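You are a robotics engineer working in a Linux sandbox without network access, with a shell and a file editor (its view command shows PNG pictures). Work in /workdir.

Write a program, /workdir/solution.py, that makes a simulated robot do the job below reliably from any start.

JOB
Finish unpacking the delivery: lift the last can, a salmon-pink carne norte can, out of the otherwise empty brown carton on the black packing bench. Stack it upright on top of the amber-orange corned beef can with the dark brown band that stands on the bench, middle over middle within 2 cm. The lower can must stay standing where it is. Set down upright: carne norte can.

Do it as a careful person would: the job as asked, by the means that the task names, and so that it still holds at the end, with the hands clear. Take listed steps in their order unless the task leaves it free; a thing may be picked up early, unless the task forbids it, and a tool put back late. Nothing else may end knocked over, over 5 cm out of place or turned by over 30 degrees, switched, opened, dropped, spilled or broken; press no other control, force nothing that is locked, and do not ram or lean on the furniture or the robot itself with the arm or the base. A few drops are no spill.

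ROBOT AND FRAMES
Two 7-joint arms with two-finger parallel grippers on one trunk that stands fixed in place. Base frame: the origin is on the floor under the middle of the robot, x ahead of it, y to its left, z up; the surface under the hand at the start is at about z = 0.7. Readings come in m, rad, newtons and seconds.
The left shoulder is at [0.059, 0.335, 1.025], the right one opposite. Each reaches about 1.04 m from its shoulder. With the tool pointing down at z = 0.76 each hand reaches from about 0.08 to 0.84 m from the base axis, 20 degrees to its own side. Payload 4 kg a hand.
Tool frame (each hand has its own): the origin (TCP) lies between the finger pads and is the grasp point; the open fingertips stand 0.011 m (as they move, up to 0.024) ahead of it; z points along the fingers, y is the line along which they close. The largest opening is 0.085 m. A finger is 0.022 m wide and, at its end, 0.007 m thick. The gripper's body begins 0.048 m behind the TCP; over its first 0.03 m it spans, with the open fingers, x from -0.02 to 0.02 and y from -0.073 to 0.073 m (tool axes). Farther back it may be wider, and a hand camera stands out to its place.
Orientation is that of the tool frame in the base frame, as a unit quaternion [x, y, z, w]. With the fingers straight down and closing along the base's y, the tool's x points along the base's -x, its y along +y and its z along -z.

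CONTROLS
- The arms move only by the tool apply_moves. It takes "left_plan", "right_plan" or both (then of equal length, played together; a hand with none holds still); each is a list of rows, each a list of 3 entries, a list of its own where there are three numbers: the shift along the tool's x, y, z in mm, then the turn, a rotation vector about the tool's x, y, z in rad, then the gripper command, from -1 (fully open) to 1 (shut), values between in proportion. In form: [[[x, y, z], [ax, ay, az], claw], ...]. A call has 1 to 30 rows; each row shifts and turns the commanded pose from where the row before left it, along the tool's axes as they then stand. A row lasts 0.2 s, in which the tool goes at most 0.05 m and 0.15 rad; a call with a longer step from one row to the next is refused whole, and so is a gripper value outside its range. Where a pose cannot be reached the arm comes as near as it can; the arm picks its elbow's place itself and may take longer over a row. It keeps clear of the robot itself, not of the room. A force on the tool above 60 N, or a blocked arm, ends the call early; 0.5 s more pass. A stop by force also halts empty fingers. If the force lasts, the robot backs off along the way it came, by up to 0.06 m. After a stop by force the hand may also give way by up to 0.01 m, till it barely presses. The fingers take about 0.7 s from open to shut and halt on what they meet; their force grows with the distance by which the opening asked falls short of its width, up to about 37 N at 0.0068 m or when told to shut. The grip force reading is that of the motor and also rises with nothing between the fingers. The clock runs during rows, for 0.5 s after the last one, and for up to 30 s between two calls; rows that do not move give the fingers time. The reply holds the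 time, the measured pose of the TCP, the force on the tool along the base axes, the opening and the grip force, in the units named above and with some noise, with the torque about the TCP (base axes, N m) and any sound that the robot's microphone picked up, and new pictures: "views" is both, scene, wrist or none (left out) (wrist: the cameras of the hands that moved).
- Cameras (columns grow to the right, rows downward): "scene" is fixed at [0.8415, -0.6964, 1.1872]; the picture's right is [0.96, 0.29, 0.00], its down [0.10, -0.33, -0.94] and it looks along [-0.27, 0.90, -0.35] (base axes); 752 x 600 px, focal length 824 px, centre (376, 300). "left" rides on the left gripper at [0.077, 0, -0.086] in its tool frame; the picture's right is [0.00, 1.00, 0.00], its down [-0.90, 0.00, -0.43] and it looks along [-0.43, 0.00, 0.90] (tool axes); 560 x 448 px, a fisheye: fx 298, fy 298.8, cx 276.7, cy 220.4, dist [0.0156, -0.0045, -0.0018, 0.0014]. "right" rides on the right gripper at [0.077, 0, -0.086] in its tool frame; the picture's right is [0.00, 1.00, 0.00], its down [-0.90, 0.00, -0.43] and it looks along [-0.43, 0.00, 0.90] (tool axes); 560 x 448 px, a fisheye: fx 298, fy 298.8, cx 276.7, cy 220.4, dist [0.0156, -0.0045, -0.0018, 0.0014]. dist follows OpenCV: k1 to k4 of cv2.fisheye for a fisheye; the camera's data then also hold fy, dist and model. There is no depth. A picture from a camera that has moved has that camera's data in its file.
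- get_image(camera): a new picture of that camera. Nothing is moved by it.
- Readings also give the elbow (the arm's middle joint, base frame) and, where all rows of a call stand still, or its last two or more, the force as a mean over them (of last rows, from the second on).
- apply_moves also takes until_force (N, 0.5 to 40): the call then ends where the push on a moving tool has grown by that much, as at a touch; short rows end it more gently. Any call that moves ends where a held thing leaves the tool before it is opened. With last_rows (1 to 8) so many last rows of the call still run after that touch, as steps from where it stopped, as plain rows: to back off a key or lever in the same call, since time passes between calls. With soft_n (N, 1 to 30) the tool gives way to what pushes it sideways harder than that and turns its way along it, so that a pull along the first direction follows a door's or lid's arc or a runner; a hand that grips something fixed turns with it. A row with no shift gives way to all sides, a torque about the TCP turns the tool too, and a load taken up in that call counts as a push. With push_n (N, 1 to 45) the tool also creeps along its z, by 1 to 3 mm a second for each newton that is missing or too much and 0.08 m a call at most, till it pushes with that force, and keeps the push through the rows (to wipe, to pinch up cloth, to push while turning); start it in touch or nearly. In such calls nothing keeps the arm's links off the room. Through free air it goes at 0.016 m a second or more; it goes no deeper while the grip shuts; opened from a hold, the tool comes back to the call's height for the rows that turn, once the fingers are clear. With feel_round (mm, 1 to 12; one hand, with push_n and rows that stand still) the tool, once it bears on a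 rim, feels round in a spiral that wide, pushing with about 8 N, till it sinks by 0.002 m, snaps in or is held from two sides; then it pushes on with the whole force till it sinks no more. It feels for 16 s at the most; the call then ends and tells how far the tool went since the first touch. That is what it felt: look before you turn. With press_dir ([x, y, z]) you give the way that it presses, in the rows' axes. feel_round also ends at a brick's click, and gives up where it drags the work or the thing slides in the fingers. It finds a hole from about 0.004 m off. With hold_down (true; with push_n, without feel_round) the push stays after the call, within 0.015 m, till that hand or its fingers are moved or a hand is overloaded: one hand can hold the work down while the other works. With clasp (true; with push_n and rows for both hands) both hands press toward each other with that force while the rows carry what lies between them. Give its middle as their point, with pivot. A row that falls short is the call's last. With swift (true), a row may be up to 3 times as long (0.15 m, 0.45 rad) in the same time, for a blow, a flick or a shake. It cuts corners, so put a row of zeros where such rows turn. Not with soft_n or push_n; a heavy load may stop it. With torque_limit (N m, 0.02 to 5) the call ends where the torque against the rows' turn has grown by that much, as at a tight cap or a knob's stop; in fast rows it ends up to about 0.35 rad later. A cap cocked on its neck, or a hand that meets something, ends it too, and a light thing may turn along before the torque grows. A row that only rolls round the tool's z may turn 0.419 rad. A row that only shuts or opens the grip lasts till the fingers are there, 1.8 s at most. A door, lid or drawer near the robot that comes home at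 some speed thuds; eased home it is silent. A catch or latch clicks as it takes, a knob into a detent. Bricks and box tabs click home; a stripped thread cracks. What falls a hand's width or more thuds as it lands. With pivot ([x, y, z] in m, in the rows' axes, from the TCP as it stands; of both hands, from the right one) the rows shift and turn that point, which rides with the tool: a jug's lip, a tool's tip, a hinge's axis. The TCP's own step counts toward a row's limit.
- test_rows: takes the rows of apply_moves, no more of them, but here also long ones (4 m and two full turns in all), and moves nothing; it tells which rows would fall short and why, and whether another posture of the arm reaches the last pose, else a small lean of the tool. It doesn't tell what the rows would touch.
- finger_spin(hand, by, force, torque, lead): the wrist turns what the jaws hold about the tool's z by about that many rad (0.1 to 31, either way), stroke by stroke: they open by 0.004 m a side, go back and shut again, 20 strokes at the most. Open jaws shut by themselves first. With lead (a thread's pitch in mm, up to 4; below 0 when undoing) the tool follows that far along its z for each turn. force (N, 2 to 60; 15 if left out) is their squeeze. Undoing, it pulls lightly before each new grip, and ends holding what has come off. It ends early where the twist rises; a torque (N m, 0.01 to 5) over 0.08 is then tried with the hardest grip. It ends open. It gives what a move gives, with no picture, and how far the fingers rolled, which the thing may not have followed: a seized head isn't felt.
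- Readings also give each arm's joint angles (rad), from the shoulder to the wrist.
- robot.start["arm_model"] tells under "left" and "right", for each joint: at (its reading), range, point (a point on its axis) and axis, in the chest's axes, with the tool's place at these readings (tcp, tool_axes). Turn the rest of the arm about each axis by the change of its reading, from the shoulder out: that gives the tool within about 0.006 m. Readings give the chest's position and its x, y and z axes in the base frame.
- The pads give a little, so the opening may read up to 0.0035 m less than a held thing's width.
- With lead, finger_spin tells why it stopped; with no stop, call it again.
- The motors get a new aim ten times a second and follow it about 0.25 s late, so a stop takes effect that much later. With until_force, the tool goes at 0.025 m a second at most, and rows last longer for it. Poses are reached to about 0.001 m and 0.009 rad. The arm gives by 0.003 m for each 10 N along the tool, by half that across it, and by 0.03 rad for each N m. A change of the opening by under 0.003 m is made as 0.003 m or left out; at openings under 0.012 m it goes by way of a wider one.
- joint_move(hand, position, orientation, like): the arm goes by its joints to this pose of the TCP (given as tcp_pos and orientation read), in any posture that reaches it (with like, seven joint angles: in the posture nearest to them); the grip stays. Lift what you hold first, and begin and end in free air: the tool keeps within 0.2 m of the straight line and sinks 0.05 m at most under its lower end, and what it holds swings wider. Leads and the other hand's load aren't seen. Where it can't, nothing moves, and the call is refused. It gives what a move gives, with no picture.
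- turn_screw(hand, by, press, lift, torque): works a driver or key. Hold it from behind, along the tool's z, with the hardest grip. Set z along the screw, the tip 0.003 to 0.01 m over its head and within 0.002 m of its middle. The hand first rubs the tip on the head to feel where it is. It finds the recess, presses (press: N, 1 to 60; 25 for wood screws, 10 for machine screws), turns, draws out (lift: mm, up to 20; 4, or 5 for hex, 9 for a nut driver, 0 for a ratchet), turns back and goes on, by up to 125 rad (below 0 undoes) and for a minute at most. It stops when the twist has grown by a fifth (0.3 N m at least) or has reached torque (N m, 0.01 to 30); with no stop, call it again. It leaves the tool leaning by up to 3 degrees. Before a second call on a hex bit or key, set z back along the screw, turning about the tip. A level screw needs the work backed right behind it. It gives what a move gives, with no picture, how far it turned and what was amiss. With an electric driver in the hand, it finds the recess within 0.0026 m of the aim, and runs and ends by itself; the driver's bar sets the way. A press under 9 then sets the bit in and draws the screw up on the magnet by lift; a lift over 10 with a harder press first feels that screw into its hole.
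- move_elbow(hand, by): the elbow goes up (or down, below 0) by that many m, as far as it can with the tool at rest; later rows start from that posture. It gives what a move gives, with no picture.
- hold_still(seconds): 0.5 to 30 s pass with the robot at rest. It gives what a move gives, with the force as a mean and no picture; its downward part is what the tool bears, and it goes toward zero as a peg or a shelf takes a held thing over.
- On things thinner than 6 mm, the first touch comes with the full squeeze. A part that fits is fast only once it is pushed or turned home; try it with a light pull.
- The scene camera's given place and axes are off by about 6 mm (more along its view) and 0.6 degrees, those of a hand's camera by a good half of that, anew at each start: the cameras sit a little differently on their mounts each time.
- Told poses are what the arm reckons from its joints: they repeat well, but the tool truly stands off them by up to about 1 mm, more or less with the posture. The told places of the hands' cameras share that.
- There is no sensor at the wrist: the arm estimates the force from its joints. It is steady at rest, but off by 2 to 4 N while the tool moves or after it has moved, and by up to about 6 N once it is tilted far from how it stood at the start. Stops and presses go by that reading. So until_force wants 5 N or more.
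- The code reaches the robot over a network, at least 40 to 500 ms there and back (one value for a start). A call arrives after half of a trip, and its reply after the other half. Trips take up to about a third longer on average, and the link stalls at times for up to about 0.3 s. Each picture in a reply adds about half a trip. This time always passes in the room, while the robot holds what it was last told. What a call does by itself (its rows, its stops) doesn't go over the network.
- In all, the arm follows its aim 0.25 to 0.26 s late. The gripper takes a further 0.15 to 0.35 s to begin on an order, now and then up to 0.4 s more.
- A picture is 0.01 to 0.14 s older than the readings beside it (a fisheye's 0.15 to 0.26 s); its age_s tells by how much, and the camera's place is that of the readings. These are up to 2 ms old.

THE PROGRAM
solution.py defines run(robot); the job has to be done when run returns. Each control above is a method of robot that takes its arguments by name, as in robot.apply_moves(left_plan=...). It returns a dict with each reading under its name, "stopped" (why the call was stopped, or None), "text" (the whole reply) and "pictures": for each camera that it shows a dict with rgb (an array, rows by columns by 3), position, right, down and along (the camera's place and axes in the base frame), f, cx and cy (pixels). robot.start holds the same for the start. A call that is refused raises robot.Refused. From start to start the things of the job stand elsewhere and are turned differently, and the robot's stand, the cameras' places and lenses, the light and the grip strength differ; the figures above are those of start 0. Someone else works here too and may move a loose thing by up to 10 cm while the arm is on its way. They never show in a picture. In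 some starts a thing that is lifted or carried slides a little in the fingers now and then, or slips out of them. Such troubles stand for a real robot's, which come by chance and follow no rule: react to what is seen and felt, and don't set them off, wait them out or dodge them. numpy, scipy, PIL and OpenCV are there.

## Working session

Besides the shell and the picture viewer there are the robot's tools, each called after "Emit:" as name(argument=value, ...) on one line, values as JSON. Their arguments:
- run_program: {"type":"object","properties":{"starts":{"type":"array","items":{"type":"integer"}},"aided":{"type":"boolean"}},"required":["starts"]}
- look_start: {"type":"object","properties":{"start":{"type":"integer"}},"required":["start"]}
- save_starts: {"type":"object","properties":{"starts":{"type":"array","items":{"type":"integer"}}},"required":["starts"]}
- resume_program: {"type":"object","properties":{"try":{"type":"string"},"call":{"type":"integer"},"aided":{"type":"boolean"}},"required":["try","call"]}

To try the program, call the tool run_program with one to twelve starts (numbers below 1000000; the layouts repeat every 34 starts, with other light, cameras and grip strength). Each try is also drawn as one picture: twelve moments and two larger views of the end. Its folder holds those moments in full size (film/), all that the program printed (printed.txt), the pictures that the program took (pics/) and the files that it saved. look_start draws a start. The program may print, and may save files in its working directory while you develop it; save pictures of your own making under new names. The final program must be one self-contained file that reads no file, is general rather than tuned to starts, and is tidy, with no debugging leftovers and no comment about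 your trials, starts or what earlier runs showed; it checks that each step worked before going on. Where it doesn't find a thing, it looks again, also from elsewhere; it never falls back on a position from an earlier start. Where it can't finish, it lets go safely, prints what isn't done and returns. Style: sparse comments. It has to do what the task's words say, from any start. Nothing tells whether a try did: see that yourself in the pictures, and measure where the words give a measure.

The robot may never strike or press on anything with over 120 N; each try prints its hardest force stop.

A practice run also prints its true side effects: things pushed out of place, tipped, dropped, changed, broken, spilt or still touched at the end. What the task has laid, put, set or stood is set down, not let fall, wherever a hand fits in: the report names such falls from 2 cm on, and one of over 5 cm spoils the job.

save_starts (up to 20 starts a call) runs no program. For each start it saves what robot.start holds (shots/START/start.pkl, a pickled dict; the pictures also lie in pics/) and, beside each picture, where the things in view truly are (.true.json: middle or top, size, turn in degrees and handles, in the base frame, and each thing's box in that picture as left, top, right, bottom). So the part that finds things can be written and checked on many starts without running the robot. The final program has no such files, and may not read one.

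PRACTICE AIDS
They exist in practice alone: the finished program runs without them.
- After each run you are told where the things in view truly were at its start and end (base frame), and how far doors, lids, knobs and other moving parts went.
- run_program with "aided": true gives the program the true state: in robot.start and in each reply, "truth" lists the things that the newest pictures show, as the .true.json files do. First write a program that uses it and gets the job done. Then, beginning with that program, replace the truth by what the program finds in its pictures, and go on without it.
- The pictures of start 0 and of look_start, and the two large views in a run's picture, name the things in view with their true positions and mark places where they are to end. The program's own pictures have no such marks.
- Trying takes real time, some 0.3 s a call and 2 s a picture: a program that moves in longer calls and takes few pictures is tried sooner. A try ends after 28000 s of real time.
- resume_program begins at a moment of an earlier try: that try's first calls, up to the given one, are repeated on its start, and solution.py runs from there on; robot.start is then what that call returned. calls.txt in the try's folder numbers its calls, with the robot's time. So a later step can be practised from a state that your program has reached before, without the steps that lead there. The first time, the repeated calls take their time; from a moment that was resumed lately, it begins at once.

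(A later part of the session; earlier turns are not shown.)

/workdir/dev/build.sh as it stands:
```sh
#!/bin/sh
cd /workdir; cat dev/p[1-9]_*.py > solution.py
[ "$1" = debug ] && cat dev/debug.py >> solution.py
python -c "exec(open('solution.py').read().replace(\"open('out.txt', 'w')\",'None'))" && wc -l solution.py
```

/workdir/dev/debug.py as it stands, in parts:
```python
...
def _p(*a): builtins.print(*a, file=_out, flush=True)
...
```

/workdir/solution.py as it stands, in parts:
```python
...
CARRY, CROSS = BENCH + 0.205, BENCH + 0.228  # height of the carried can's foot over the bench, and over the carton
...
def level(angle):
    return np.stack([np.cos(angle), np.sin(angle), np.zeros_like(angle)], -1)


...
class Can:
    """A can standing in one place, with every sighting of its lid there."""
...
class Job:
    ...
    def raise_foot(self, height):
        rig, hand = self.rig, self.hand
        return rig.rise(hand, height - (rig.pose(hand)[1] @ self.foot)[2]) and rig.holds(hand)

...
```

```bash
cd /workdir && sed -n 420,790p solution.py
```

```text
    @staticmethod
    def edges(views, plane):
        """Edge strength and doubled direction, as complex numbers, on a level plane."""
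        total, count = 0, 0.5
        for view in views:
            gx, gy = np.gradient(view.read(cv2.GaussianBlur(view.log, (0, 0), 0.8), plane), axis=(0, 1))
            edge, seen = ((gx + 1j * gy) ** 2).sum(-1), view.sees(plane)
            total, count = total + seen * edge / (np.abs(edge) + 0.01), count + seen
        return (total / count).astype(np.complex64)

    def contains(self, point):
        local = (point - self.middle) @ self.axes
        return cv2.pointPolygonTest(self.RIM[:, :2].astype(np.float32), tuple(local[:2]), False) > 0

    def floor_under(self, point):
        return self.FLOOR[0, 2] * self.contains(point)

    def boxes(self):
        """Walls and standing flaps, thickened outward, as (middle, axes, half sizes)."""
        rim, floor = (c @ self.axes.T + self.middle for c in (self.RIM, self.FLOOR))
        faces = [(i, (floor[i] + floor[(i + 1) % 4]) / 2) for i in range(4)]
        faces += [(i, self.axes @ self.FLAP_TIPS[i].mean(0) + self.middle) for i in (2, 3)]
        boxes = []
        for i, far in faces:
            a, b = rim[i], rim[(i + 1) % 4]
            along, out = unit(b - a), unit(np.cross(b - a, far - a))
            across = np.cross(out, along)
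            out *= np.sign(out @ np.cross(along, UP))
            half = np.array([apart(a, b) / 2, (far - a) @ across / 2, 0.016])
            boxes.append(((a + b) / 2 + across * half[1] + 0.014 * out, np.column_stack([along, across, out]), half))
        return boxes


class Cardboard:
    """The space over the bench, beside the carton, that looks like cardboard in every view, with all under it."""

    CORNER, STEP, SHAPE = np.array([0.45, -0.4, BENCH]), 0.005, (90, 180, 50)

    def __init__(self, views, carton):
        points = self.CORNER + self.STEP * np.moveaxis(np.indices(self.SHAPE), 0, -1)
        local = (points - carton.middle) @ carton.axes
        solid = ((local[..., 0] < -0.14) | (np.abs(local[..., 1]) > 0.19)) & (np.abs(local[..., 2] - 0.14) < 0.045)
        shown = np.zeros(self.SHAPE)
        for view in views:
            red, green, blue = np.moveaxis(cv2.blur(view.log, (3, 3)), -1, 0)
            brown = (np.hypot(red - green - 0.12, green - blue - 0.22) < 0.11).astype(np.float32)
            brown = cv2.dilate(cv2.erode(brown, np.ones((3, 3))), np.ones((5, 5)))
            seen = view.read(view.free, points[solid]) > 0.9
            shown[solid] += seen
            solid[solid] = ~seen | (view.read(brown, points[solid]) > 0.5)
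        solid = binary_opening(solid & (shown >= 2), np.ones((3, 3, 2)))
        solid = np.maximum.accumulate(solid[..., ::-1], -1)[..., ::-1]
        self.depth = np.ones(self.SHAPE)
        if solid.any():
            self.depth = self.STEP * (distance_transform_edt(~solid) - distance_transform_edt(solid))

    def distance(self, points):
        return map_coordinates(self.depth, np.moveaxis((points - self.CORNER) / self.STEP, -1, 0), order=1, cval=1)


class Obstacles:
    """What the hand and its load have to keep clear of."""

    def __init__(self, carton, cardboard, cans):
        self.boxes, self.cardboard, self.cans = carton.boxes(), cardboard, cans

    def distance(self, points):
        outs = [np.abs((points - middle) @ frame) - half for middle, frame, half in self.boxes]
        outs += [np.stack([apart(points, can.top) - RADIUS, points[..., 2] - can.top[2]], -1) for can in self.cans]
        gaps = [np.linalg.norm(np.maximum(out, 0), axis=-1) + np.minimum(out.max(-1), 0) for out in outs]
        return np.min([*gaps, self.cardboard.distance(points)], 0)

    def hand_gap(self, places, axes):
        spheres = np.vstack(hand_parts(OPENING))
        points = places[:, None] + spheres[:, :3] @ axes.transpose(0, 2, 1)
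        return (np.minimum(self.distance(points), points[..., 2] - BENCH) - spheres[:, 3]).min(1)

    def can_gap(self, middles, axes):
        return np.min([self.distance(middles + along * axes) for along in (-0.03, 0, 0.03)], 0) - 0.03

    def way_free(self, middle, axis):
        """The least level shift after which the can may rise straight up."""
        shifts = grid(*[np.arange(-12, 13) * 0.005] * 2, [0])
        gap = np.min([self.can_gap(middle + shifts + rise * UP, axis) for rise in (0, 0.06, 0.12)], 0)
        return shifts[np.argmax(10 * np.minimum(gap, 0.006) - apart(shifts, 0))]


# ---------------------------------------------------------------- the robot

class Rig:
    """Moves the hands and takes pictures."""

    def __init__(self, robot):
        self.robot, self.reading = robot, dict(robot.start)
        self.cameras = {name: Camera() for name in (*HANDS, "scene")}
        self.opening = dict.fromkeys(HANDS, WIDEST)
        chest, axes = np.array(self.reading["chest position"]), np.array(self.reading["chest axes"])
        self.shoulder = {hand: chest + self.reading["arm_model"][hand]["point"][1] @ axes for hand in HANDS}

    def pose(self, hand):
        return tool_pose(self.reading, hand)

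    def holds(self, hand):
        width, force = self.reading[hand + "_grip_width"], self.reading[hand + "_grasp_force"]
        return self.opening[hand] == 0 and width > 0.04 and force > 8

    def stretch(self, hand, place, axes):
        return np.linalg.norm(place - WRIST * axes[..., 2] - self.shoulder[hand], axis=-1)

    def wrist_bend(self, hand, place, axes):
        """The angle between the tool and the forearm, with the elbow up."""
        along, stretch = unit(place - WRIST * axes[..., 2] - self.shoulder[hand]), self.stretch(hand, place, axes)
        dip = np.arccos(np.clip((stretch ** 2 + FOREARM ** 2 - UPPER_ARM ** 2) / (2 * stretch * FOREARM), -1, 1))
        forearm = np.cos(dip)[..., None] * along - np.sin(dip)[..., None] * unit(UP - along[..., 2:] * along)
        return np.arccos(np.clip((forearm * axes[..., 2]).sum(-1), -1, 1))

    def reaches(self, hand, place, axes):
        """Whether the arm can come down to these poses without crossing far to the other arm's side."""
        stretch = self.stretch(hand, place, axes)
        bend = np.array([self.wrist_bend(hand, place + rise * UP, axes) for rise in (0, 0.18)])
        own_side = SIDE[hand] * (place - WRIST * axes[..., 2])[..., 1] > -0.15
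        return (stretch > REACH[0]) & (stretch < REACH[1]) & ((bend > 0.3) & (bend < 1.95)).all(0) & own_side

    def within(self, hand, place, axes):
        """The pose, drawn level toward the shoulder as far as the arm's length demands."""
        arm = place - WRIST * axes[:, 2] - self.shoulder[hand]
        excess = max(0.0, 1 - np.sqrt(REACH[1] ** 2 - arm[2] ** 2) / np.hypot(*arm[:2]))
        return place - excess * arm * [1, 1, 0], axes

    def row(self, hand, shift=(0, 0, 0), spin=(0, 0, 0)):
        return [[1000 * float(v) for v in shift], [float(v) for v in spin], 1 - 2 * self.opening[hand] / WIDEST]

    def rows(self, hand, path, step):
        rows, (place, axes) = [], self.pose(hand)
        for goal, goal_axes in path:
            spin = Rotation.from_matrix(axes.T @ goal_axes).as_rotvec()
            n = int(max(np.linalg.norm(goal - place) / step, np.linalg.norm(spin) / 0.14)) + 1
            rows += [self.row(hand, (goal - place) @ axes @ turn(spin * k / n) / n, spin / n) for k in range(n)]
            place, axes = goal, goal_axes
        return rows

    def go(self, paths, step=0.03, rest=2, **guard):
        """Move each named hand through its poses. False if the motion was stopped or fell short."""
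        plans = {hand: self.rows(hand, path, step) for hand, path in paths.items()}
        count = max(map(len, plans.values())) + rest
        plans = {hand + "_plan": rows + [self.row(hand)] * (count - len(rows)) for hand, rows in plans.items()}
        for first in range(0, count, 30):
            reply = self.robot.apply_moves(**{key: rows[first:first + 30] for key, rows in plans.items()}, **guard)
            self.reading.update(reply)
            if reply["stopped"]:
                return False
        return all(self.is_at(hand, *path[-1]) for hand, path in paths.items() if path)

    def is_at(self, hand, goal, goal_axes):
        place, axes = self.pose(hand)
        return np.linalg.norm(place - goal) < 0.012 and Rotation.from_matrix(axes.T @ goal_axes).magnitude() < 0.1

    def swing(self, hand, place, axes):
        """Go through free air by the joints, into the working posture."""
        self.rise(hand, 1.05)
        orientation = Rotation.from_matrix(axes).as_quat().tolist()
        try:
            reply = self.robot.joint_move(hand=hand, position=place.tolist(), orientation=orientation, like=POSTURE)
            self.reading.update(reply)
        except self.robot.Refused:
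            self.go({hand: [(place, axes)]})

    def settle(self, hand, place, axes, tolerance, **how):
        """Go to the pose and take up what is left of the way. False if it is not reached."""
        for _ in range(3):
            if not self.go({hand: [(place, axes)]}, **how):
                return False
            miss = np.linalg.norm(self.pose(hand)[0] - place)
            if miss < tolerance:
                break
        return miss < tolerance + 0.002

    def grip(self, hand, opening):
        self.opening[hand] = opening
        self.go({hand: []}, rest=6)

    def rise(self, hand, height):
        place, axes = self.pose(hand)
        if place[2] < height - 0.005:
            path = [self.within(hand, np.append(place[:2], z), axes) for z in np.linspace(place[2], height, 4)[1:]]
            return self.go({hand: path}, step=0.016)
        return True

    def view(self, name):
        self.reading.update(self.robot.get_image(camera=name))
        return View(name, self.reading["pictures"][name], self.reading, self.cameras[name])


# ---------------------------------------------------------------- the job

class Unfinished(Exception):
    pass


Fallen = namedtuple("Fallen", "middle axis")


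class Job:
    LOOKOUTS = [(0.64, 0.2, 1.1, 0.0), (0.5, 0.16, 1.1, 0.0), (0.72, 0.16, 1.14, -0.3), (0.5, 0.4, 1.12, -0.6)]
    OFFSETS = np.array([(0, 0), (-2.5, 0), (2.5, 0), (0, 2.5), (0, -2.5), (0, 0)]) / 1000

    def __init__(self, robot):
        self.rig = Rig(robot)
        self.cans, self.standing = [], []
        self.carton = self.cardboard = self.beef = None
        self.hand = self.origin = None
        self.tilt = None  # the hand's lean at which the held can hangs plumb
        self.foot = self.lid_bias = None  # the held can's foot in the tool frame; the camera's error on its lid
        self.aim = self.aim_from_side = None  # the lower can's lid, as each hand's camera sees it
        self.wary = True

    @property
    def other(self):
        return HANDS[self.hand == "left"]

    # Looking

    def note(self, views, slack=0.012):
        """Enter the lids in these views; returns the cans that they show."""
        shown = []
        for view in views:
            for point in standing_lids(view):
                ray = unit(point - view.place)
                misses = [np.linalg.norm(unit(can.top - view.place) - ray) + can.gone for can in self.cans]
                if misses and min(misses) < slack + 0.4 * slack / np.linalg.norm(point - view.place):
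                    can = self.cans[np.argmin(misses)]
                else:
                    can = Can(on_level(view, point, BENCH + HEIGHT))
                    self.cans.append(can)
                can.add(view, point)
                shown += [can] * (can not in shown)
            adjust(self.rig.cameras, self.cans)
        return shown

    def choose(self, cans, kind):
        def odds(can):
            packed = self.carton is not None and self.carton.contains(can.top)
            return can.share(kind) + (packed if kind == "carne" else -packed)

        likely = [can for can in cans if odds(can) > 0.45]
        return max(likely, key=lambda can: odds(can) * len(can.sightings), default=None)

    def lookout(self, hand, number):
        x, y, z, yaw = self.LOOKOUTS[number]
        return np.array([x, y * SIDE[hand], z]), tool_axes(yaw * SIDE[hand], 0.49)

    def begin(self):
        """Note the first pictures, then turn both hands so that their cameras ride on the far side."""
        rig = self.rig
        self.note([View(n, rig.reading["pictures"][n], rig.reading, rig.cameras[n]) for n in rig.cameras], 0.03)
        for hand, side in SIDE.items():
            rig.swing(hand, np.array([0.55, 0.25 * side, 1.08]), tool_axes(-side * np.pi / 2, 0.0))
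        self.note([rig.view(hand) for hand in HANDS], 0.03)

    def survey(self):
        """Find the carton and both cans. Returns the carne norte can: a Can if it is upright, else a Fallen."""
        rig, views, shown = self.rig, [], []
        for hand in HANDS:
            if rig.opening[hand] < OPENING:
                rig.grip(hand, WIDEST)
            rig.swing(hand, *self.lookout(hand, 0))
        for number in range(len(self.LOOKOUTS)):
            if number:
                rig.go({hand: [self.lookout(hand, number)] for hand in HANDS})
            latest = [rig.view(name) for name in rig.cameras]
            views += latest[:2]
            shown += [can for can in self.note(latest, 0.018) if can not in shown]
            carton = Carton(views)
            if carton.score > 0.2:
                self.carton = carton
            self.standing, self.beef = shown, self.choose(shown, "beef")
            carne = self.carton and self.find_carne(latest)
            if carne and self.beef:
                self.cardboard = Cardboard(views + latest[2:], self.carton)
                return carne
        missing = "carton" if not self.carton else "standing corned beef can" if carne else "carne norte can"
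        raise Unfinished(f"no {missing} is in sight")

    def find_carne(self, views):
        can = self.choose(self.standing, "carne")
        if can is None:
            score, middle, axis = lying_carne(views)
            return Fallen(middle + self.carton.floor_under(middle) * UP, axis) if score > 0.55 else None
        can.stands_on = BENCH + self.carton.floor_under(can.top)
        adjust(self.rig.cameras, self.cans)
        upended = can.votes.count("upended carne") > can.votes.count("carne")
        return Fallen(can.top - HEIGHT / 2 * UP, -UP) if upended else can

    def forget(self, spot):
        for can in self.cans:
            can.gone |= apart(can.top, spot) < RADIUS

    def obstacles(self, around):
        others = [can for can in self.standing if apart(can.top, around) > 1.5 * RADIUS]
        return Obstacles(self.carton, self.cardboard, others)

    def pick(self, hands, places, axes, merit, allowed):
        """The number of the best pose within reach; the nearer hand that reaches it becomes the working hand."""
        rig = self.rig
        merits = [np.where(allowed & rig.reaches(hand, places, axes), merit, -np.inf)
                  - 1e-5 * rig.stretch(hand, places, axes) for hand in hands]
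        which, best = np.unravel_index(np.argmax(merits), np.shape(merits))
        if merits[which][best] == -np.inf:
            raise Unfinished("no hand can get at it")
        self.hand = hands[which]
        return best

    # Taking the can

    def plan_grip(self, top, hands):
        """The deepest, most upright grip that the arm reaches with room around the hand."""
        depths = [0.008, 0.012, 0.016, 0.02, 0.025]
        yaw, tilt, depth = grid(np.radians(np.arange(-75, 76, 5)), np.radians(np.arange(24, 56)), depths).T
        places, axes = top - depth[:, None] * UP, tool_axes(yaw, tilt)
        gap = self.obstacles(top).hand_gap(places, axes)
        room = np.minimum(gap, 0.011) + 3 * np.minimum(gap - 0.004, 0)
        merit = room + 0.3 * depth - 0.006 * tilt - 0.0005 * np.abs(yaw)
        best = self.pick(hands, places, axes, merit, gap > -0.004)
        self.tilt = tilt[best]
        return places[best] - top, axes[best]

    def sight(self, can, top):
        """Where the hand's camera now sees the can's lid, which was at top, or None."""
        view = self.rig.view(self.hand)
        lid = lid_near(view, top)
        if lid is None:
            return None
        if apart(on_level(view, lid, top[2]), can.top) < 0.002:
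            can.add(view, lid)
            adjust(self.rig.cameras, self.cans)
            lid = view.place + view.axes @ can.sightings[-1][1]
        return on_level(view, lid, can.top[2])

    def approach(self, can):
        """Bring the open fingers round the can, looking again on the way. Returns its lid, or None if it has moved."""
        rig = self.rig
        offset, axes = self.plan_grip(can.top, HANDS)
        hand, other = self.hand, self.other
        rig.opening[hand] = OPENING
        above = [rig.within(hand, can.top + offset + rise * UP, axes) for rise in (0.28, 0.21)]
        top = self.sight(can, can.top) if rig.go({hand: above, other: [self.lookout(other, 3)]}) else None
        if top is None:
            return None
        offset, axes = self.plan_grip(top, [hand])
        for rises, step in (((0.19, 0.06), 0.015), ((0.03, 0), 0.01)):
            path = [rig.within(hand, top + offset + rise * UP, axes) for rise in rises]
            seen = self.sight(can, top) if rig.go({hand: path}, step=step, until_force=10) else None
            if seen is None or apart(seen, top) > 0.005:
                return None
            top = seen
        return top

    def grasp(self, middle, axis):
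        """Shut the fingers on the can and draw it from under any flap. False if they don't hold it."""
        rig, hand = self.rig, self.hand
        place, axes = rig.pose(hand)
        rig.grip(hand, 0)
        shift = self.obstacles(middle).way_free(middle, axis) * (middle[2] < BENCH + HEIGHT)
        self.origin = place + shift, axes
        if shift.any() and rig.holds(hand):
            path = [(place + way + 0.004 * UP, axes) for way in (0, shift)]
            return rig.go({hand: path}, step=0.005, until_force=10) and rig.holds(hand)
        return rig.holds(hand)

    def take(self, top):
        """Grasp the can whose lid is at top, and note how it sits in the fingers."""
```

```bash
cd /workdir && sed -n 790,1125p solution.py; cat dev/exp_slip.py; cat dev/debug.py
```

```text
        """Grasp the can whose lid is at top, and note how it sits in the fingers."""
        rig = self.rig
        lid = lid_near(rig.view(self.hand), top)
        self.lid_bias = np.zeros(3) if lid is None else np.clip(lid - top, -0.003, 0.003)
        place, axes = rig.pose(self.hand)
        self.foot = (top - HEIGHT * UP - place) @ axes * [1, 0, 1]
        return self.grasp(top - HEIGHT / 2 * UP, UP)

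    def follow_slide(self, view):
        """Take up how far the lid has slid between the fingers."""
        place, axes = self.rig.pose(self.hand)
        expected = self.foot_place() + HEIGHT * UP
        lids = (lid_near(view, expected - sag * UP, 0.02) for sag in (0, 0.02, 0.04))
        lid = next((lid for lid in lids if lid is not None), None)
        if lid is not None:
            slide = (lid - self.lid_bias - expected) @ axes
            if abs(slide[1]) < 0.003 + 0.1 * np.linalg.norm(slide):
                self.foot = self.foot + slide * [1, 0, 1]

    # Carrying it

    def raise_foot(self, height):
        rig, hand = self.rig, self.hand
        return rig.rise(hand, height - (rig.pose(hand)[1] @ self.foot)[2]) and rig.holds(hand)

    def lift(self):
        """Raise the held can and bring it clear of the carton. False if it is lost or hangs only by its rim."""
        rig, hand = self.rig, self.hand
        packed = self.carton.contains(self.foot_place())
        if not self.raise_foot(CROSS if packed else CARRY):
            return False
        self.follow_slide(rig.view(hand))
        place, axes = rig.pose(hand)
        if self.foot_place()[2] + HEIGHT < place[2] - 0.005:
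            return False
        return not packed or rig.go({hand: [(place - 0.13 * self.carton.axes[:, 0], axes)]}, step=0.025, rest=0)

    def plan_place(self):
        """The hand's yaw over the lower can, and how far back it has to stand for its camera to see that can."""
        hand, top, axes = self.hand, self.beef.top, tool_axes(0.0, self.tilt)
        camera, foot = axes @ CAMERA, axes @ self.foot
        lid_edge = foot + [RADIUS, 0, HEIGHT] - camera
        drop = CARRY - foot[2] + camera[2] - top[2]
        back = camera[0] - foot[0] + max(lid_edge[0], 0) * drop / -lid_edge[2] + RADIUS + 0.015
        yaws = np.radians(np.arange(-80, 81, 5))
        axes = tool_axes(yaws, np.full_like(yaws, self.tilt))
        places = top - axes @ self.foot
        looks = places - back * level(yaws) + (CARRY - top[2]) * UP
        stretch = np.array([self.rig.stretch(hand, p, axes) for p in (places, looks)])
        spare = np.minimum(stretch - REACH[0], REACH[1] - 0.02 - stretch).min(0)
        gap = np.minimum(spare + 0.015, self.obstacles(top).hand_gap(places, axes))
        best = np.argmax(100 * np.minimum(gap, 0.015) - np.abs(yaws - 0.5 * heading(top - self.rig.shoulder[hand])))
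        return yaws[best], (looks[best], axes[best])

    def side_pose(self, yaw):
        """The free hand's pose for a view of the stack from the side, along the line on which the fingers close."""
        target, options = self.beef.top + 0.02 * UP, []
        for swing in sorted(np.radians(np.arange(-40, 41, 5)), key=abs):
            camera = target + 0.27 * level(yaw + swing + SIDE[self.other] * np.pi / 2) + 0.3 * UP
            along = unit(target - camera)
            right = np.cross(along, level(yaw + swing))
            z = np.cos(CAMERA_PITCH) * along + np.sin(CAMERA_PITCH) * level(yaw + swing)
            axes = np.column_stack([np.cross(right, z), right, z])
            options.append((camera - axes @ CAMERA, axes))
        return max(options, key=lambda pose: min(self.rig.stretch(self.other, *pose), REACH[0]))

    def carry(self):
        """Bring the held can beside the lower can and sight that can's lid. False if the held can is lost."""
        rig, hand, other = self.rig, self.hand, self.other
        for _ in range(5):
            if not self.raise_foot(CARRY - 0.01):
                return False
            yaw, look = self.plan_place()
            if not (rig.go({hand: [look]}, step=0.025) and rig.go({other: [self.side_pose(yaw)]})):
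                continue
            views = [rig.view(hand), rig.view(other)]
            shown = self.note(views)
            lids = [level_lid(view, self.beef.top, 0.01) for view in views]
            if self.beef in shown and lids[0] is not None:
                self.wary = self.aim is None or apart(lids[0], self.aim) > 0.003
                self.aim, self.aim_from_side = lids
                self.follow_slide(views[0])
                return rig.holds(hand)
            self.find_beef(shown)
        raise Unfinished("the corned beef can could not be sighted closely")

    def find_beef(self, shown):
        rig = self.rig
        for number in (None, 3, 1, 0):
            if number is not None:
                rig.go({self.other: [self.lookout(self.other, number)]})
                shown = self.note([rig.view(self.other), rig.view("scene")], 0.018)
            beef = self.choose(shown, "beef")
            if beef:
                self.standing = [can for can in self.standing if can is not self.beef] + [beef]
                self.beef = beef
                return
        raise Unfinished("the corned beef can is no longer in sight")

    # Stacking it

    def foot_pose(self, point, lean=0.0):
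        axes = tool_axes(yaw_of(self.rig.pose(self.hand)[1]), self.tilt + lean)
        return point - axes @ self.foot, axes

    def foot_place(self):
        place, axes = self.rig.pose(self.hand)
        return place + axes @ self.foot

    def line_up(self):
        """Hold the can plumb over the lower one: its lid is seen from above, its foot from the side."""
        rig, hand = self.rig, self.hand
        here = self.foot_place()
        height = max(here[2], self.aim[2] + 0.03)
        path = [self.foot_pose(np.append(spot[:2], height)) for spot in (here, self.aim)]
        path.append(self.foot_pose(np.append(self.aim[:2], min(height, self.aim[2] + 0.05))))
        if not (rig.go({hand: path}, step=0.02)
                and rig.go({hand: [self.foot_pose(self.aim + 0.03 * UP)]}, step=0.01, until_force=10)):
            return False
        self.follow_slide(rig.view(hand))
        if self.aim_from_side is None:
            return rig.holds(hand)
        view = rig.view(self.other)
        lower = level_lid(view, self.aim_from_side, 0.012)
        if self.wary and (lower is None or apart(lower, self.aim_from_side) > 0.004):
            return False
        foot = foot_near(view, self.foot_place())
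        if foot is not None:
            axes = rig.pose(hand)[1]
            forward, across = np.cross(UP, axes[:, 1]), level(heading(view.place - foot) + np.pi / 2)
            swing = ((foot - self.aim_from_side) - (self.foot_place() - self.aim)) @ across / (forward @ across)
            swing *= swing ** 2 / (swing ** 2 + 0.001 ** 2)
            self.foot = self.foot + swing * forward @ axes
            self.tilt -= swing / HEIGHT
        return rig.holds(hand)

    def touch_down(self, spot, lean=0.0):
        """Lower the can gently; returns how far its foot is then under the rim's level, or None if nothing bears it."""
        self.rig.go({self.hand: [self.foot_pose(spot - 0.014 * UP, lean)]}, step=0.002, until_force=5)
        borne = self.rig.reading["stopped"] and self.rig.holds(self.hand)
        return spot[2] - self.foot_place()[2] if borne else None

    def hook_in(self, offset):
        """Dip one edge of the foot inside the lower can's rim, draw it against the rim, straighten and set down.

        Returns whether the foot sank in, or None if nothing bears the can."""
        rig, hand, lean = self.rig, self.hand, 0.16
        sideways = rig.pose(hand)[1][:, 1]
        forward = np.cross(UP, sideways)
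        spot = self.aim + offset[0] * forward + offset[1] * sideways
        if not rig.settle(hand, *self.foot_pose(spot + 0.004 * forward + 0.016 * UP, lean), 0.0008, step=0.005):
            return None
        first = self.touch_down(spot + 0.004 * forward, lean)
        if first is None:
            return None
        rig.go({hand: [self.foot_pose(self.foot_place() + 0.0008 * UP, lean)]})
        hooked = np.append((spot - 0.0015 * forward)[:2], self.foot_place()[2])
        rig.go({hand: [self.foot_pose(hooked, lean)]}, step=0.0015)
        rig.go({hand: [self.foot_pose(hooked - k * NEST * UP, lean * (1 - k)) for k in (0.25, 0.5, 0.75, 1)]})
        last = self.touch_down(spot - 0.0007 * forward)
        return None if last is None else last > max(first + 0.002, 0.0015)

    def seat(self):
        """Set the held can down on the lower one, inside its rim if it will go. False if it finds no support."""
        for offset in self.OFFSETS:
            sank = self.hook_in(offset) if self.line_up() else None
            if sank is None:
                return False
            if sank:
                self.aim = np.append(self.foot_place()[:2], self.aim[2])
                break
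        return True

    def let_go(self):
        self.rig.grip(self.hand, OPENING)
        self.rig.rise(self.hand, self.rig.pose(self.hand)[0][2] + 0.09)

    def stacked_lid(self):
        """The upper can's lid, if it stands on the lower can."""
        expected = self.aim + (HEIGHT - NEST) * UP
        for hand in (self.hand, self.other):
            view = self.rig.view(hand)
            lid = lid_near(view, expected, 0.03)
            if lid is not None and abs(lid[2] - expected[2]) < 0.02:
                return on_level(view, lid, expected[2])
        return None

    def take_again(self, top):
        offset, axes = self.plan_grip(top, [self.hand])
        path = [(top + offset + rise * UP, axes) for rise in (0.09, 0)]
        origin = self.origin
        taken = self.rig.go({self.hand: path}, step=0.01, until_force=8) and self.take(top)
        self.origin = origin
        return taken

    def stack(self):
        """Set the held can on the lower one and check it; one left askew is seated anew. False if it is lost."""
        for tries_left in range(5, -1, -1):
            if not self.carry():
                return False
            if self.seat() or not self.rig.holds(self.hand):
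                self.let_go()
                top = self.stacked_lid()
                if top is None:
                    return False
                if apart(top, self.aim) < (0.0035 if tries_left > 2 else 0.015):
                    return True
                if not self.take_again(top):
                    return False
        raise Unfinished("it found no seat on the corned beef can")

    # Righting it after a fall

    def plan_rescue(self, middle, axis):
        """A grip on the fallen can, best from the side of its lid: only then can it be stood up at once."""
        lying = axis[2] == 0
        yaws = heading(axis) + np.pi * np.arange(-1, 2) if lying else np.radians(np.arange(-90, 91, 15))
        skews, rolls = (np.linspace(-0.36, 0.36, 5),) * 2 if lying else ([0], [0])
        tilts, shifts = np.radians(np.arange(-54, 55, 4)), np.linspace(-0.033, 0.033, 7)
        yaw, skew, tilt, roll, shift = grid(yaws[np.abs(yaws) < 2], skews, tilts, rolls, shifts).T
        axes = turn(roll[:, None] * level(yaw + skew)) @ tool_axes(yaw + skew, tilt)
        lidward = -axes[..., 2] @ axis
        places = middle + shift[:, None] * axis + (0.003 + 0.02 * np.abs(roll))[:, None] * UP
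        gap = self.obstacles(middle).hand_gap(places, axes)
        spare = (shift - 0.025 * lidward) * np.sign(lidward)
        merit = 100 * np.minimum(gap, 0.006) + 400 * np.minimum(gap, 0) + (lidward > 0.35) - np.abs(lidward - 0.6)
        merit -= np.abs(roll) + np.abs(skew) + 10 * np.abs(spare)
        allowed = (gap > -0.01) & (np.abs(shift - 0.019 * lidward) < 0.041) & (np.abs(yaw + skew) < 1.8)
        best = self.pick(HANDS, places, axes, merit, allowed)
        return places[best], axes[best]

    def plan_rest(self, middle, axis, place, axes):
        """The pose that puts the held can on a free spot: upright, or else lying with its lid toward the robot."""
        held, (ax, _, az) = (middle - place) @ axes * [1, 0, 1], axis @ axes
        plumb = np.arctan2(ax, -az)
        x, y, yaw, stands = grid(np.arange(-0.36, -0.21, 0.02), np.arange(-0.08, 0.13, 0.02),
                                 np.radians(np.arange(-100, 101, 10)), [0, abs(plumb) < 1.25]).T
        spots = self.carton.middle + np.column_stack([x, y, np.where(stands, HEIGHT / 2, RADIUS)]) @ self.carton.axes.T
        turned = tool_axes(yaw, plumb - (1 - stands) * np.sign(plumb) * np.pi / 2)
        places = spots - turned @ held
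        obstacles, ends = self.obstacles(middle), turned @ axes.T @ axis
        room, gap = obstacles.can_gap(spots, ends), obstacles.hand_gap(places, turned)
        merit = 5 * stands + 20 * np.minimum(room, 0.08) + 50 * np.minimum(gap, 0.02) - apart(spots, middle)
        merit -= 0.1 * np.abs(yaw - yaw_of(axes)) + 0.5 * np.maximum(ends[:, 0], 0)
        best = self.pick([self.hand], places, turned, merit, (gap > 0.002) & (room > 0.02))
        return places[best], turned[best]

    def plan_flight(self, middle, axis, taken, goal):
        """The lowest free way for the can that was taken at one pose to over the goal, as poses of the hand."""
        (place, axes), obstacles = taken, self.obstacles(middle)
        start = self.rig.pose(self.hand)
        halfway = (start[0] + goal[0]) / 2, tool_axes((yaw_of(axes) + yaw_of(goal[1])) / 2, 0.0)
        for height in BENCH + np.arange(0.085, 0.32, 0.025):
            path = [self.rig.within(self.hand, np.append(p[:2], height), a) for p, a in (start, halfway, goal)]
            places, turned = between(path, 8)
            carried = turned @ axes.T
            as_taken = obstacles.can_gap(places + carried @ (middle - place), carried @ axis)
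            dangling = obstacles.can_gap(places - 0.06 * UP, UP)
            if np.min([as_taken, dangling, obstacles.hand_gap(places, turned)]) > 0.01:
                break
        return path

    def lower(self, place, axes, force):
        """Come down to the pose from above, stopping at a touch. False if it was not reached."""
        heights = np.linspace(self.rig.pose(self.hand)[0][2], place[2], 4)[1:]
        path = [self.rig.within(self.hand, np.append(place[:2], z), axes) for z in heights]
        return self.rig.go({self.hand: path}, step=0.005, until_force=force)

    def set_down(self, place, axes):
        self.lower(place - 0.02 * UP, axes, 6)
        self.let_go()

    def rescue(self, middle, axis):
        """Stand the fallen can up on the bench, or lay it so that the next grip can."""
        rig = self.rig
        place, axes = self.plan_rescue(middle, axis)
        hand, other = self.hand, self.other
        rig.opening[hand] = OPENING
        above = rig.within(hand, np.append(place[:2], 1.02), tool_axes(yaw_of(axes), 0.0))
        if not (rig.go({hand: [above], other: [self.lookout(other, 3)]})
                and self.lower(place, axes, 10) and self.grasp(middle, axis)):
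            return
        goal = self.plan_rest(middle, axis, place, axes)
        path = self.plan_flight(middle, axis, (place, axes), goal)
        if rig.rise(hand, path[0][0][2]) and rig.go({hand: path[1:]}, step=0.025) and rig.holds(hand):
            self.set_down(*goal)

    def put_back(self):
        """Set the held can down where it was taken or, if the way there is barred, where it is."""
        rig, hand = self.rig, self.hand
        place, axes = self.origin
        over = place + (CROSS - BENCH) * UP
        entering = self.carton.contains(place) and not self.carton.contains(rig.pose(hand)[0])
        path = [rig.within(hand, spot, axes) for spot in [over - 0.13 * self.carton.axes[:, 0]] * entering + [over]]
        if not (rig.rise(hand, over[2]) and rig.go({hand: path}, step=0.02)):
            place, axes = np.append(rig.pose(hand)[0][:2], place[2]), rig.pose(hand)[1]
        if rig.holds(hand):
            self.set_down(place, axes)

    # The whole job

    def work(self):
        self.begin()
        for _ in range(15):
            can = self.survey()
            if isinstance(can, Fallen):
                self.forget(can.middle)
                self.rescue(*can)
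            else:
                top = self.approach(can)
                self.forget(can.top)
                if top is not None and self.take(top) and self.lift() and self.stack():
                    return
            self.withdraw()
        raise Unfinished("every attempt to bring it over failed")

    def withdraw(self):
        if self.hand is not None:
            if self.rig.holds(self.hand):
                self.put_back()
            self.rig.rise(self.hand, 1.02)


def run(robot):
    job = Job(robot)
    try:
        job.work()
        print("Done: the carne norte can stands on the corned beef can.")
    except (Unfinished, robot.Refused) as reason:
        print(f"Not done: the carne norte can is not stacked, as {reason}.")
    with suppress(robot.Refused):
        job.withdraw()

# ---- dev only: lets the can go once while it is drawn over the carton, to practise the recovery
_drops = [1]
_lift = Job.lift
def _lift2(self):
    if not _drops[0]: return _lift(self)
    _drops[0] -= 1
    rig, hand = self.rig, self.hand
    rng = np.random.default_rng(int(rig.reading['clock'] * 1000) + int(1e4 * self.beef.top[0]))
    if not self.raise_foot(CROSS): return False
    place, axes = rig.pose(hand)
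    rows = rig.rows(hand, [(place - 0.13 * self.carton.axes[:, 0], axes)], 0.025)
    k = int(rng.integers(1, 3))
    rig.opening[hand] = OPENING
    for r in rows[k:]: r[2] = rig.row(hand)[2]
    rig.reading.update(rig.robot.apply_moves(**{hand + '_plan': rows[:k + 3]}))
    rig.go({hand: []}, rest=10)
    _p('   DROPPED at row', k, 'of', len(rows), _state())
    return False
Job.lift = _lift2


# ---- dev only
import re, pickle, traceback, builtins, time
_out = open('out.txt', 'w')
_T, _LOG, _depth = {}, [], [0]
np.set_printoptions(suppress=True, precision=1, linewidth=200)
def _p(*a): builtins.print(*a, file=_out, flush=True)
def _true(n):
    t = _T.get(n)
    return None if t is None else np.array(t['centre'])
def _state():
    c, b = _T.get('carne norte can'), _T.get('corned beef can')
    return '' if not c or not b else '%s t%s b %s' % (np.round(1000 * np.array(c['centre'])).astype(int), c['tilt'], np.round(1000 * np.array(b['centre'][:2])).astype(int))
class _Spy:
    def __init__(s, robot):
        s.r, s.start, s.Refused, s.n = robot, robot.start, robot.Refused, 0
        s.note('start', robot.start)
    def note(s, tag, r):
        for t in r.get('truth', []): _T[t['name']] = t
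        _LOG.append((tag, {k: v for k, v in r.items() if k != 'text'}))
    def get_image(s, **k):
        r = s.r.get_image(**k); s.n += 1; s.note('%s%d' % (_where[-1], s.n), r); return r
    def joint_move(s, **k):
        try: r = s.r.joint_move(**k)
        except s.Refused as e: _p('   joint_move refused', e); raise
        s.n += 1; s.note('move%d' % s.n, r); return r
    def apply_moves(s, **k):
        r = s.r.apply_moves(**k); s.n += 1; s.note('move%d' % s.n, r)
        if r['stopped'] and _where[-1] != 'touch_down' and not (_where[-1] == 'lower' and k.get('until_force') == 6 and 'force' in r['stopped'][:50]): _p('   stop in', _where[-1], 'call', s.n, r['stopped'][11:70], [(r[h + '_tcp_pos'], r[h + '_force']) for h in HANDS if h in r['stopped'][:40]])
        return r
_where = ['top']
def _wrap(name, more=None):
    f = getattr(Job, name)
    def g(self, *a, **k):
        _where.append(name)
        try: r = f(self, *a, **k)
        finally: _where.pop()
        try: extra = more(self, r, *a) if more else r
        except Exception as e: extra = repr(e)
        _p('%3d %5.0fs' % (self.rig.robot.n, self.rig.reading.get('clock', 0)), name, re.sub(r'array|np.float64|[(),]', '', str(extra)), '|', _state())
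        return r
    setattr(Job, name, g)
def _err(p, n, dz=0.044):
    t = _true(n)
    return (p * 1000) if t is None or p is None else (p - t - dz * UP) * 1000
_wrap('survey', lambda s, r: (('FALLEN', _err(r.middle, 'carne norte can', 0), r.axis) if isinstance(r, Fallen) else _err(r.top, 'carne norte can'), _err(s.beef.top, 'corned beef can'), round(s.carton.score, 2), [(c.top[:2].round(2).tolist(), ''.join((v or '-')[0] for v in c.votes)) for c in s.cans]))
_wrap('plan_grip', lambda s, r, *a: (s.hand, round(np.degrees(heading(r[1][:, 2]))), round(np.degrees(s.tilt)), r[0][2].round(3).item(), s.obstacles(a[0]).hand_gap((a[0] + r[0])[None], r[1][None]) * 1000))
_wrap('approach', lambda s, r, *a: r is not None); _wrap('find_beef'); _wrap('seat'); _wrap('stack'); _wrap('take_again'); _wrap('put_back'); _wrap('rescue'); _wrap('lower')
for _n in ('plan_rescue', 'plan_rest'): _wrap(_n, lambda s, r, *a: (s.hand, r[0] * 1000, round(np.degrees(yaw_of(r[1]))), round(np.degrees(np.arcsin(r[1][2, 0])))))
_wrap('plan_flight', lambda s, r, *a: r[0][0][2].round(3))
_wrap('take', lambda s, r, *a: (r, _err(a[0], 'carne norte can'), s.lid_bias * 1000, s.rig.reading[s.hand + '_grip_width']))
_wrap('carry', lambda s, r: (r, r and round(np.degrees(heading(s.rig.pose(s.hand)[1][:, 2]))), r and _err(s.aim, 'corned beef can'), r and s.aim_from_side is not None and _err(s.aim_from_side, 'corned beef can')))
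_wrap('follow_slide', lambda s, r, *a: s.foot * 1000); _wrap('lift', lambda s, r: (r, s.foot * 1000))
_wrap('line_up', lambda s, r: (r, s.foot * 1000, round(np.degrees(s.tilt), 1)))
_wrap('touch_down', lambda s, r, *a: r and round(r * 1000, 1)); _wrap('hook_in')
_wrap('stacked_lid', lambda s, r: r is not None and (r - s.aim) * 1000)
_go = Rig.go
def _go2(s, paths, *a, **k):
    ok = _go(s, paths, *a, **k)
    if not ok and not s.reading['stopped']: _p('   short in', _where[-1], s.robot.n, [(h, (1000 * (s.pose(h)[0] - p[-1][0])).round().tolist(), np.round(s.reading[h + '_joint angles'], 2).tolist()) for h, p in paths.items() if p])
    return ok
Rig.go = _go2
_run = run
def run(robot):
    spy = _Spy(robot)
    try: _run(spy)
    except Exception:
        _p(traceback.format_exc()); raise
    finally:
        pickle.dump(_LOG, open('log.pkl', 'wb'))
```

```bash
cd /workdir && cat > dev/exp_paths.py <<'EOF'

# ---- dev only: exercises the rarely used branches
_todo = {}
_survey = Job.survey
def _fake(self, can, off, kind):
    can.gone = True
    fake = Can(can.top + off); fake.stands_on = can.stands_on; fake.votes = [kind] * 3
    self.cans.append(fake)
    self.standing = [c for c in self.standing if c is not can] + [fake]
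    return fake
def _survey2(self):
    can = _survey(self)
    if not _todo:
        rng = np.random.default_rng(int(1e5 * self.beef.top[0]))
        a = rng.uniform(0, 2 * np.pi); d = rng.uniform(0.02, 0.1)
        _todo.update(lift=1, again=1)
        off = d * level(np.array(a))
        self.beef = _fake(self, self.beef, off, 'beef')
        _todo['off'] = off
        if rng.random() < 0.5:
            off2 = rng.uniform(0.01, 0.05) * level(np.array(rng.uniform(0, 6.28)))
            can = _fake(self, can, off2, 'carne')
            _p('   carne belief off by', off2 * 1000)
    elif _todo['lift'] == 0 and 'off' in _todo:
        off = _todo.pop('off')
        self.beef = _fake(self, self.beef, off, 'beef')
        _p('   beef belief off by', off * 1000)
    return can
Job.survey = _survey2
_lift = Job.lift
def _lift2(self):
    if not _todo['lift']: return _lift(self)
    _todo['lift'] = 0
    self.raise_foot(CROSS)
    _p('   forced put back')
    return False
Job.lift = _lift2
_sl = Job.stacked_lid
def _sl2(self):
    top = _sl(self)
    if _todo['again'] and top is not None:
        _todo['again'] = 0
        self.aim = self.aim + [0.005, 0, 0]
        _p('   forced take again')
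    return top
Job.stacked_lid = _sl2
EOF
sh dev/build.sh debug && cat dev/exp_paths.py >> solution.py && python -c "import solution" && cat dev/rep2.sh
```

```text
1192 solution.py
#!/bin/sh
cd /workdir; for d in runs/$1_*; do echo "== $d"; grep -v -E "plan_grip|approach True|follow_slide|seat True|hook_in True|stack |lower |rescue None|touch_down|take True|carry True|line_up True|s survey \[" $d/out.txt | sed -e 's/\[\[0\..*|/|/' -e 's/  */ /g' -e 's/ b \[.*//' | cut -c1-${2:-170}; done
```

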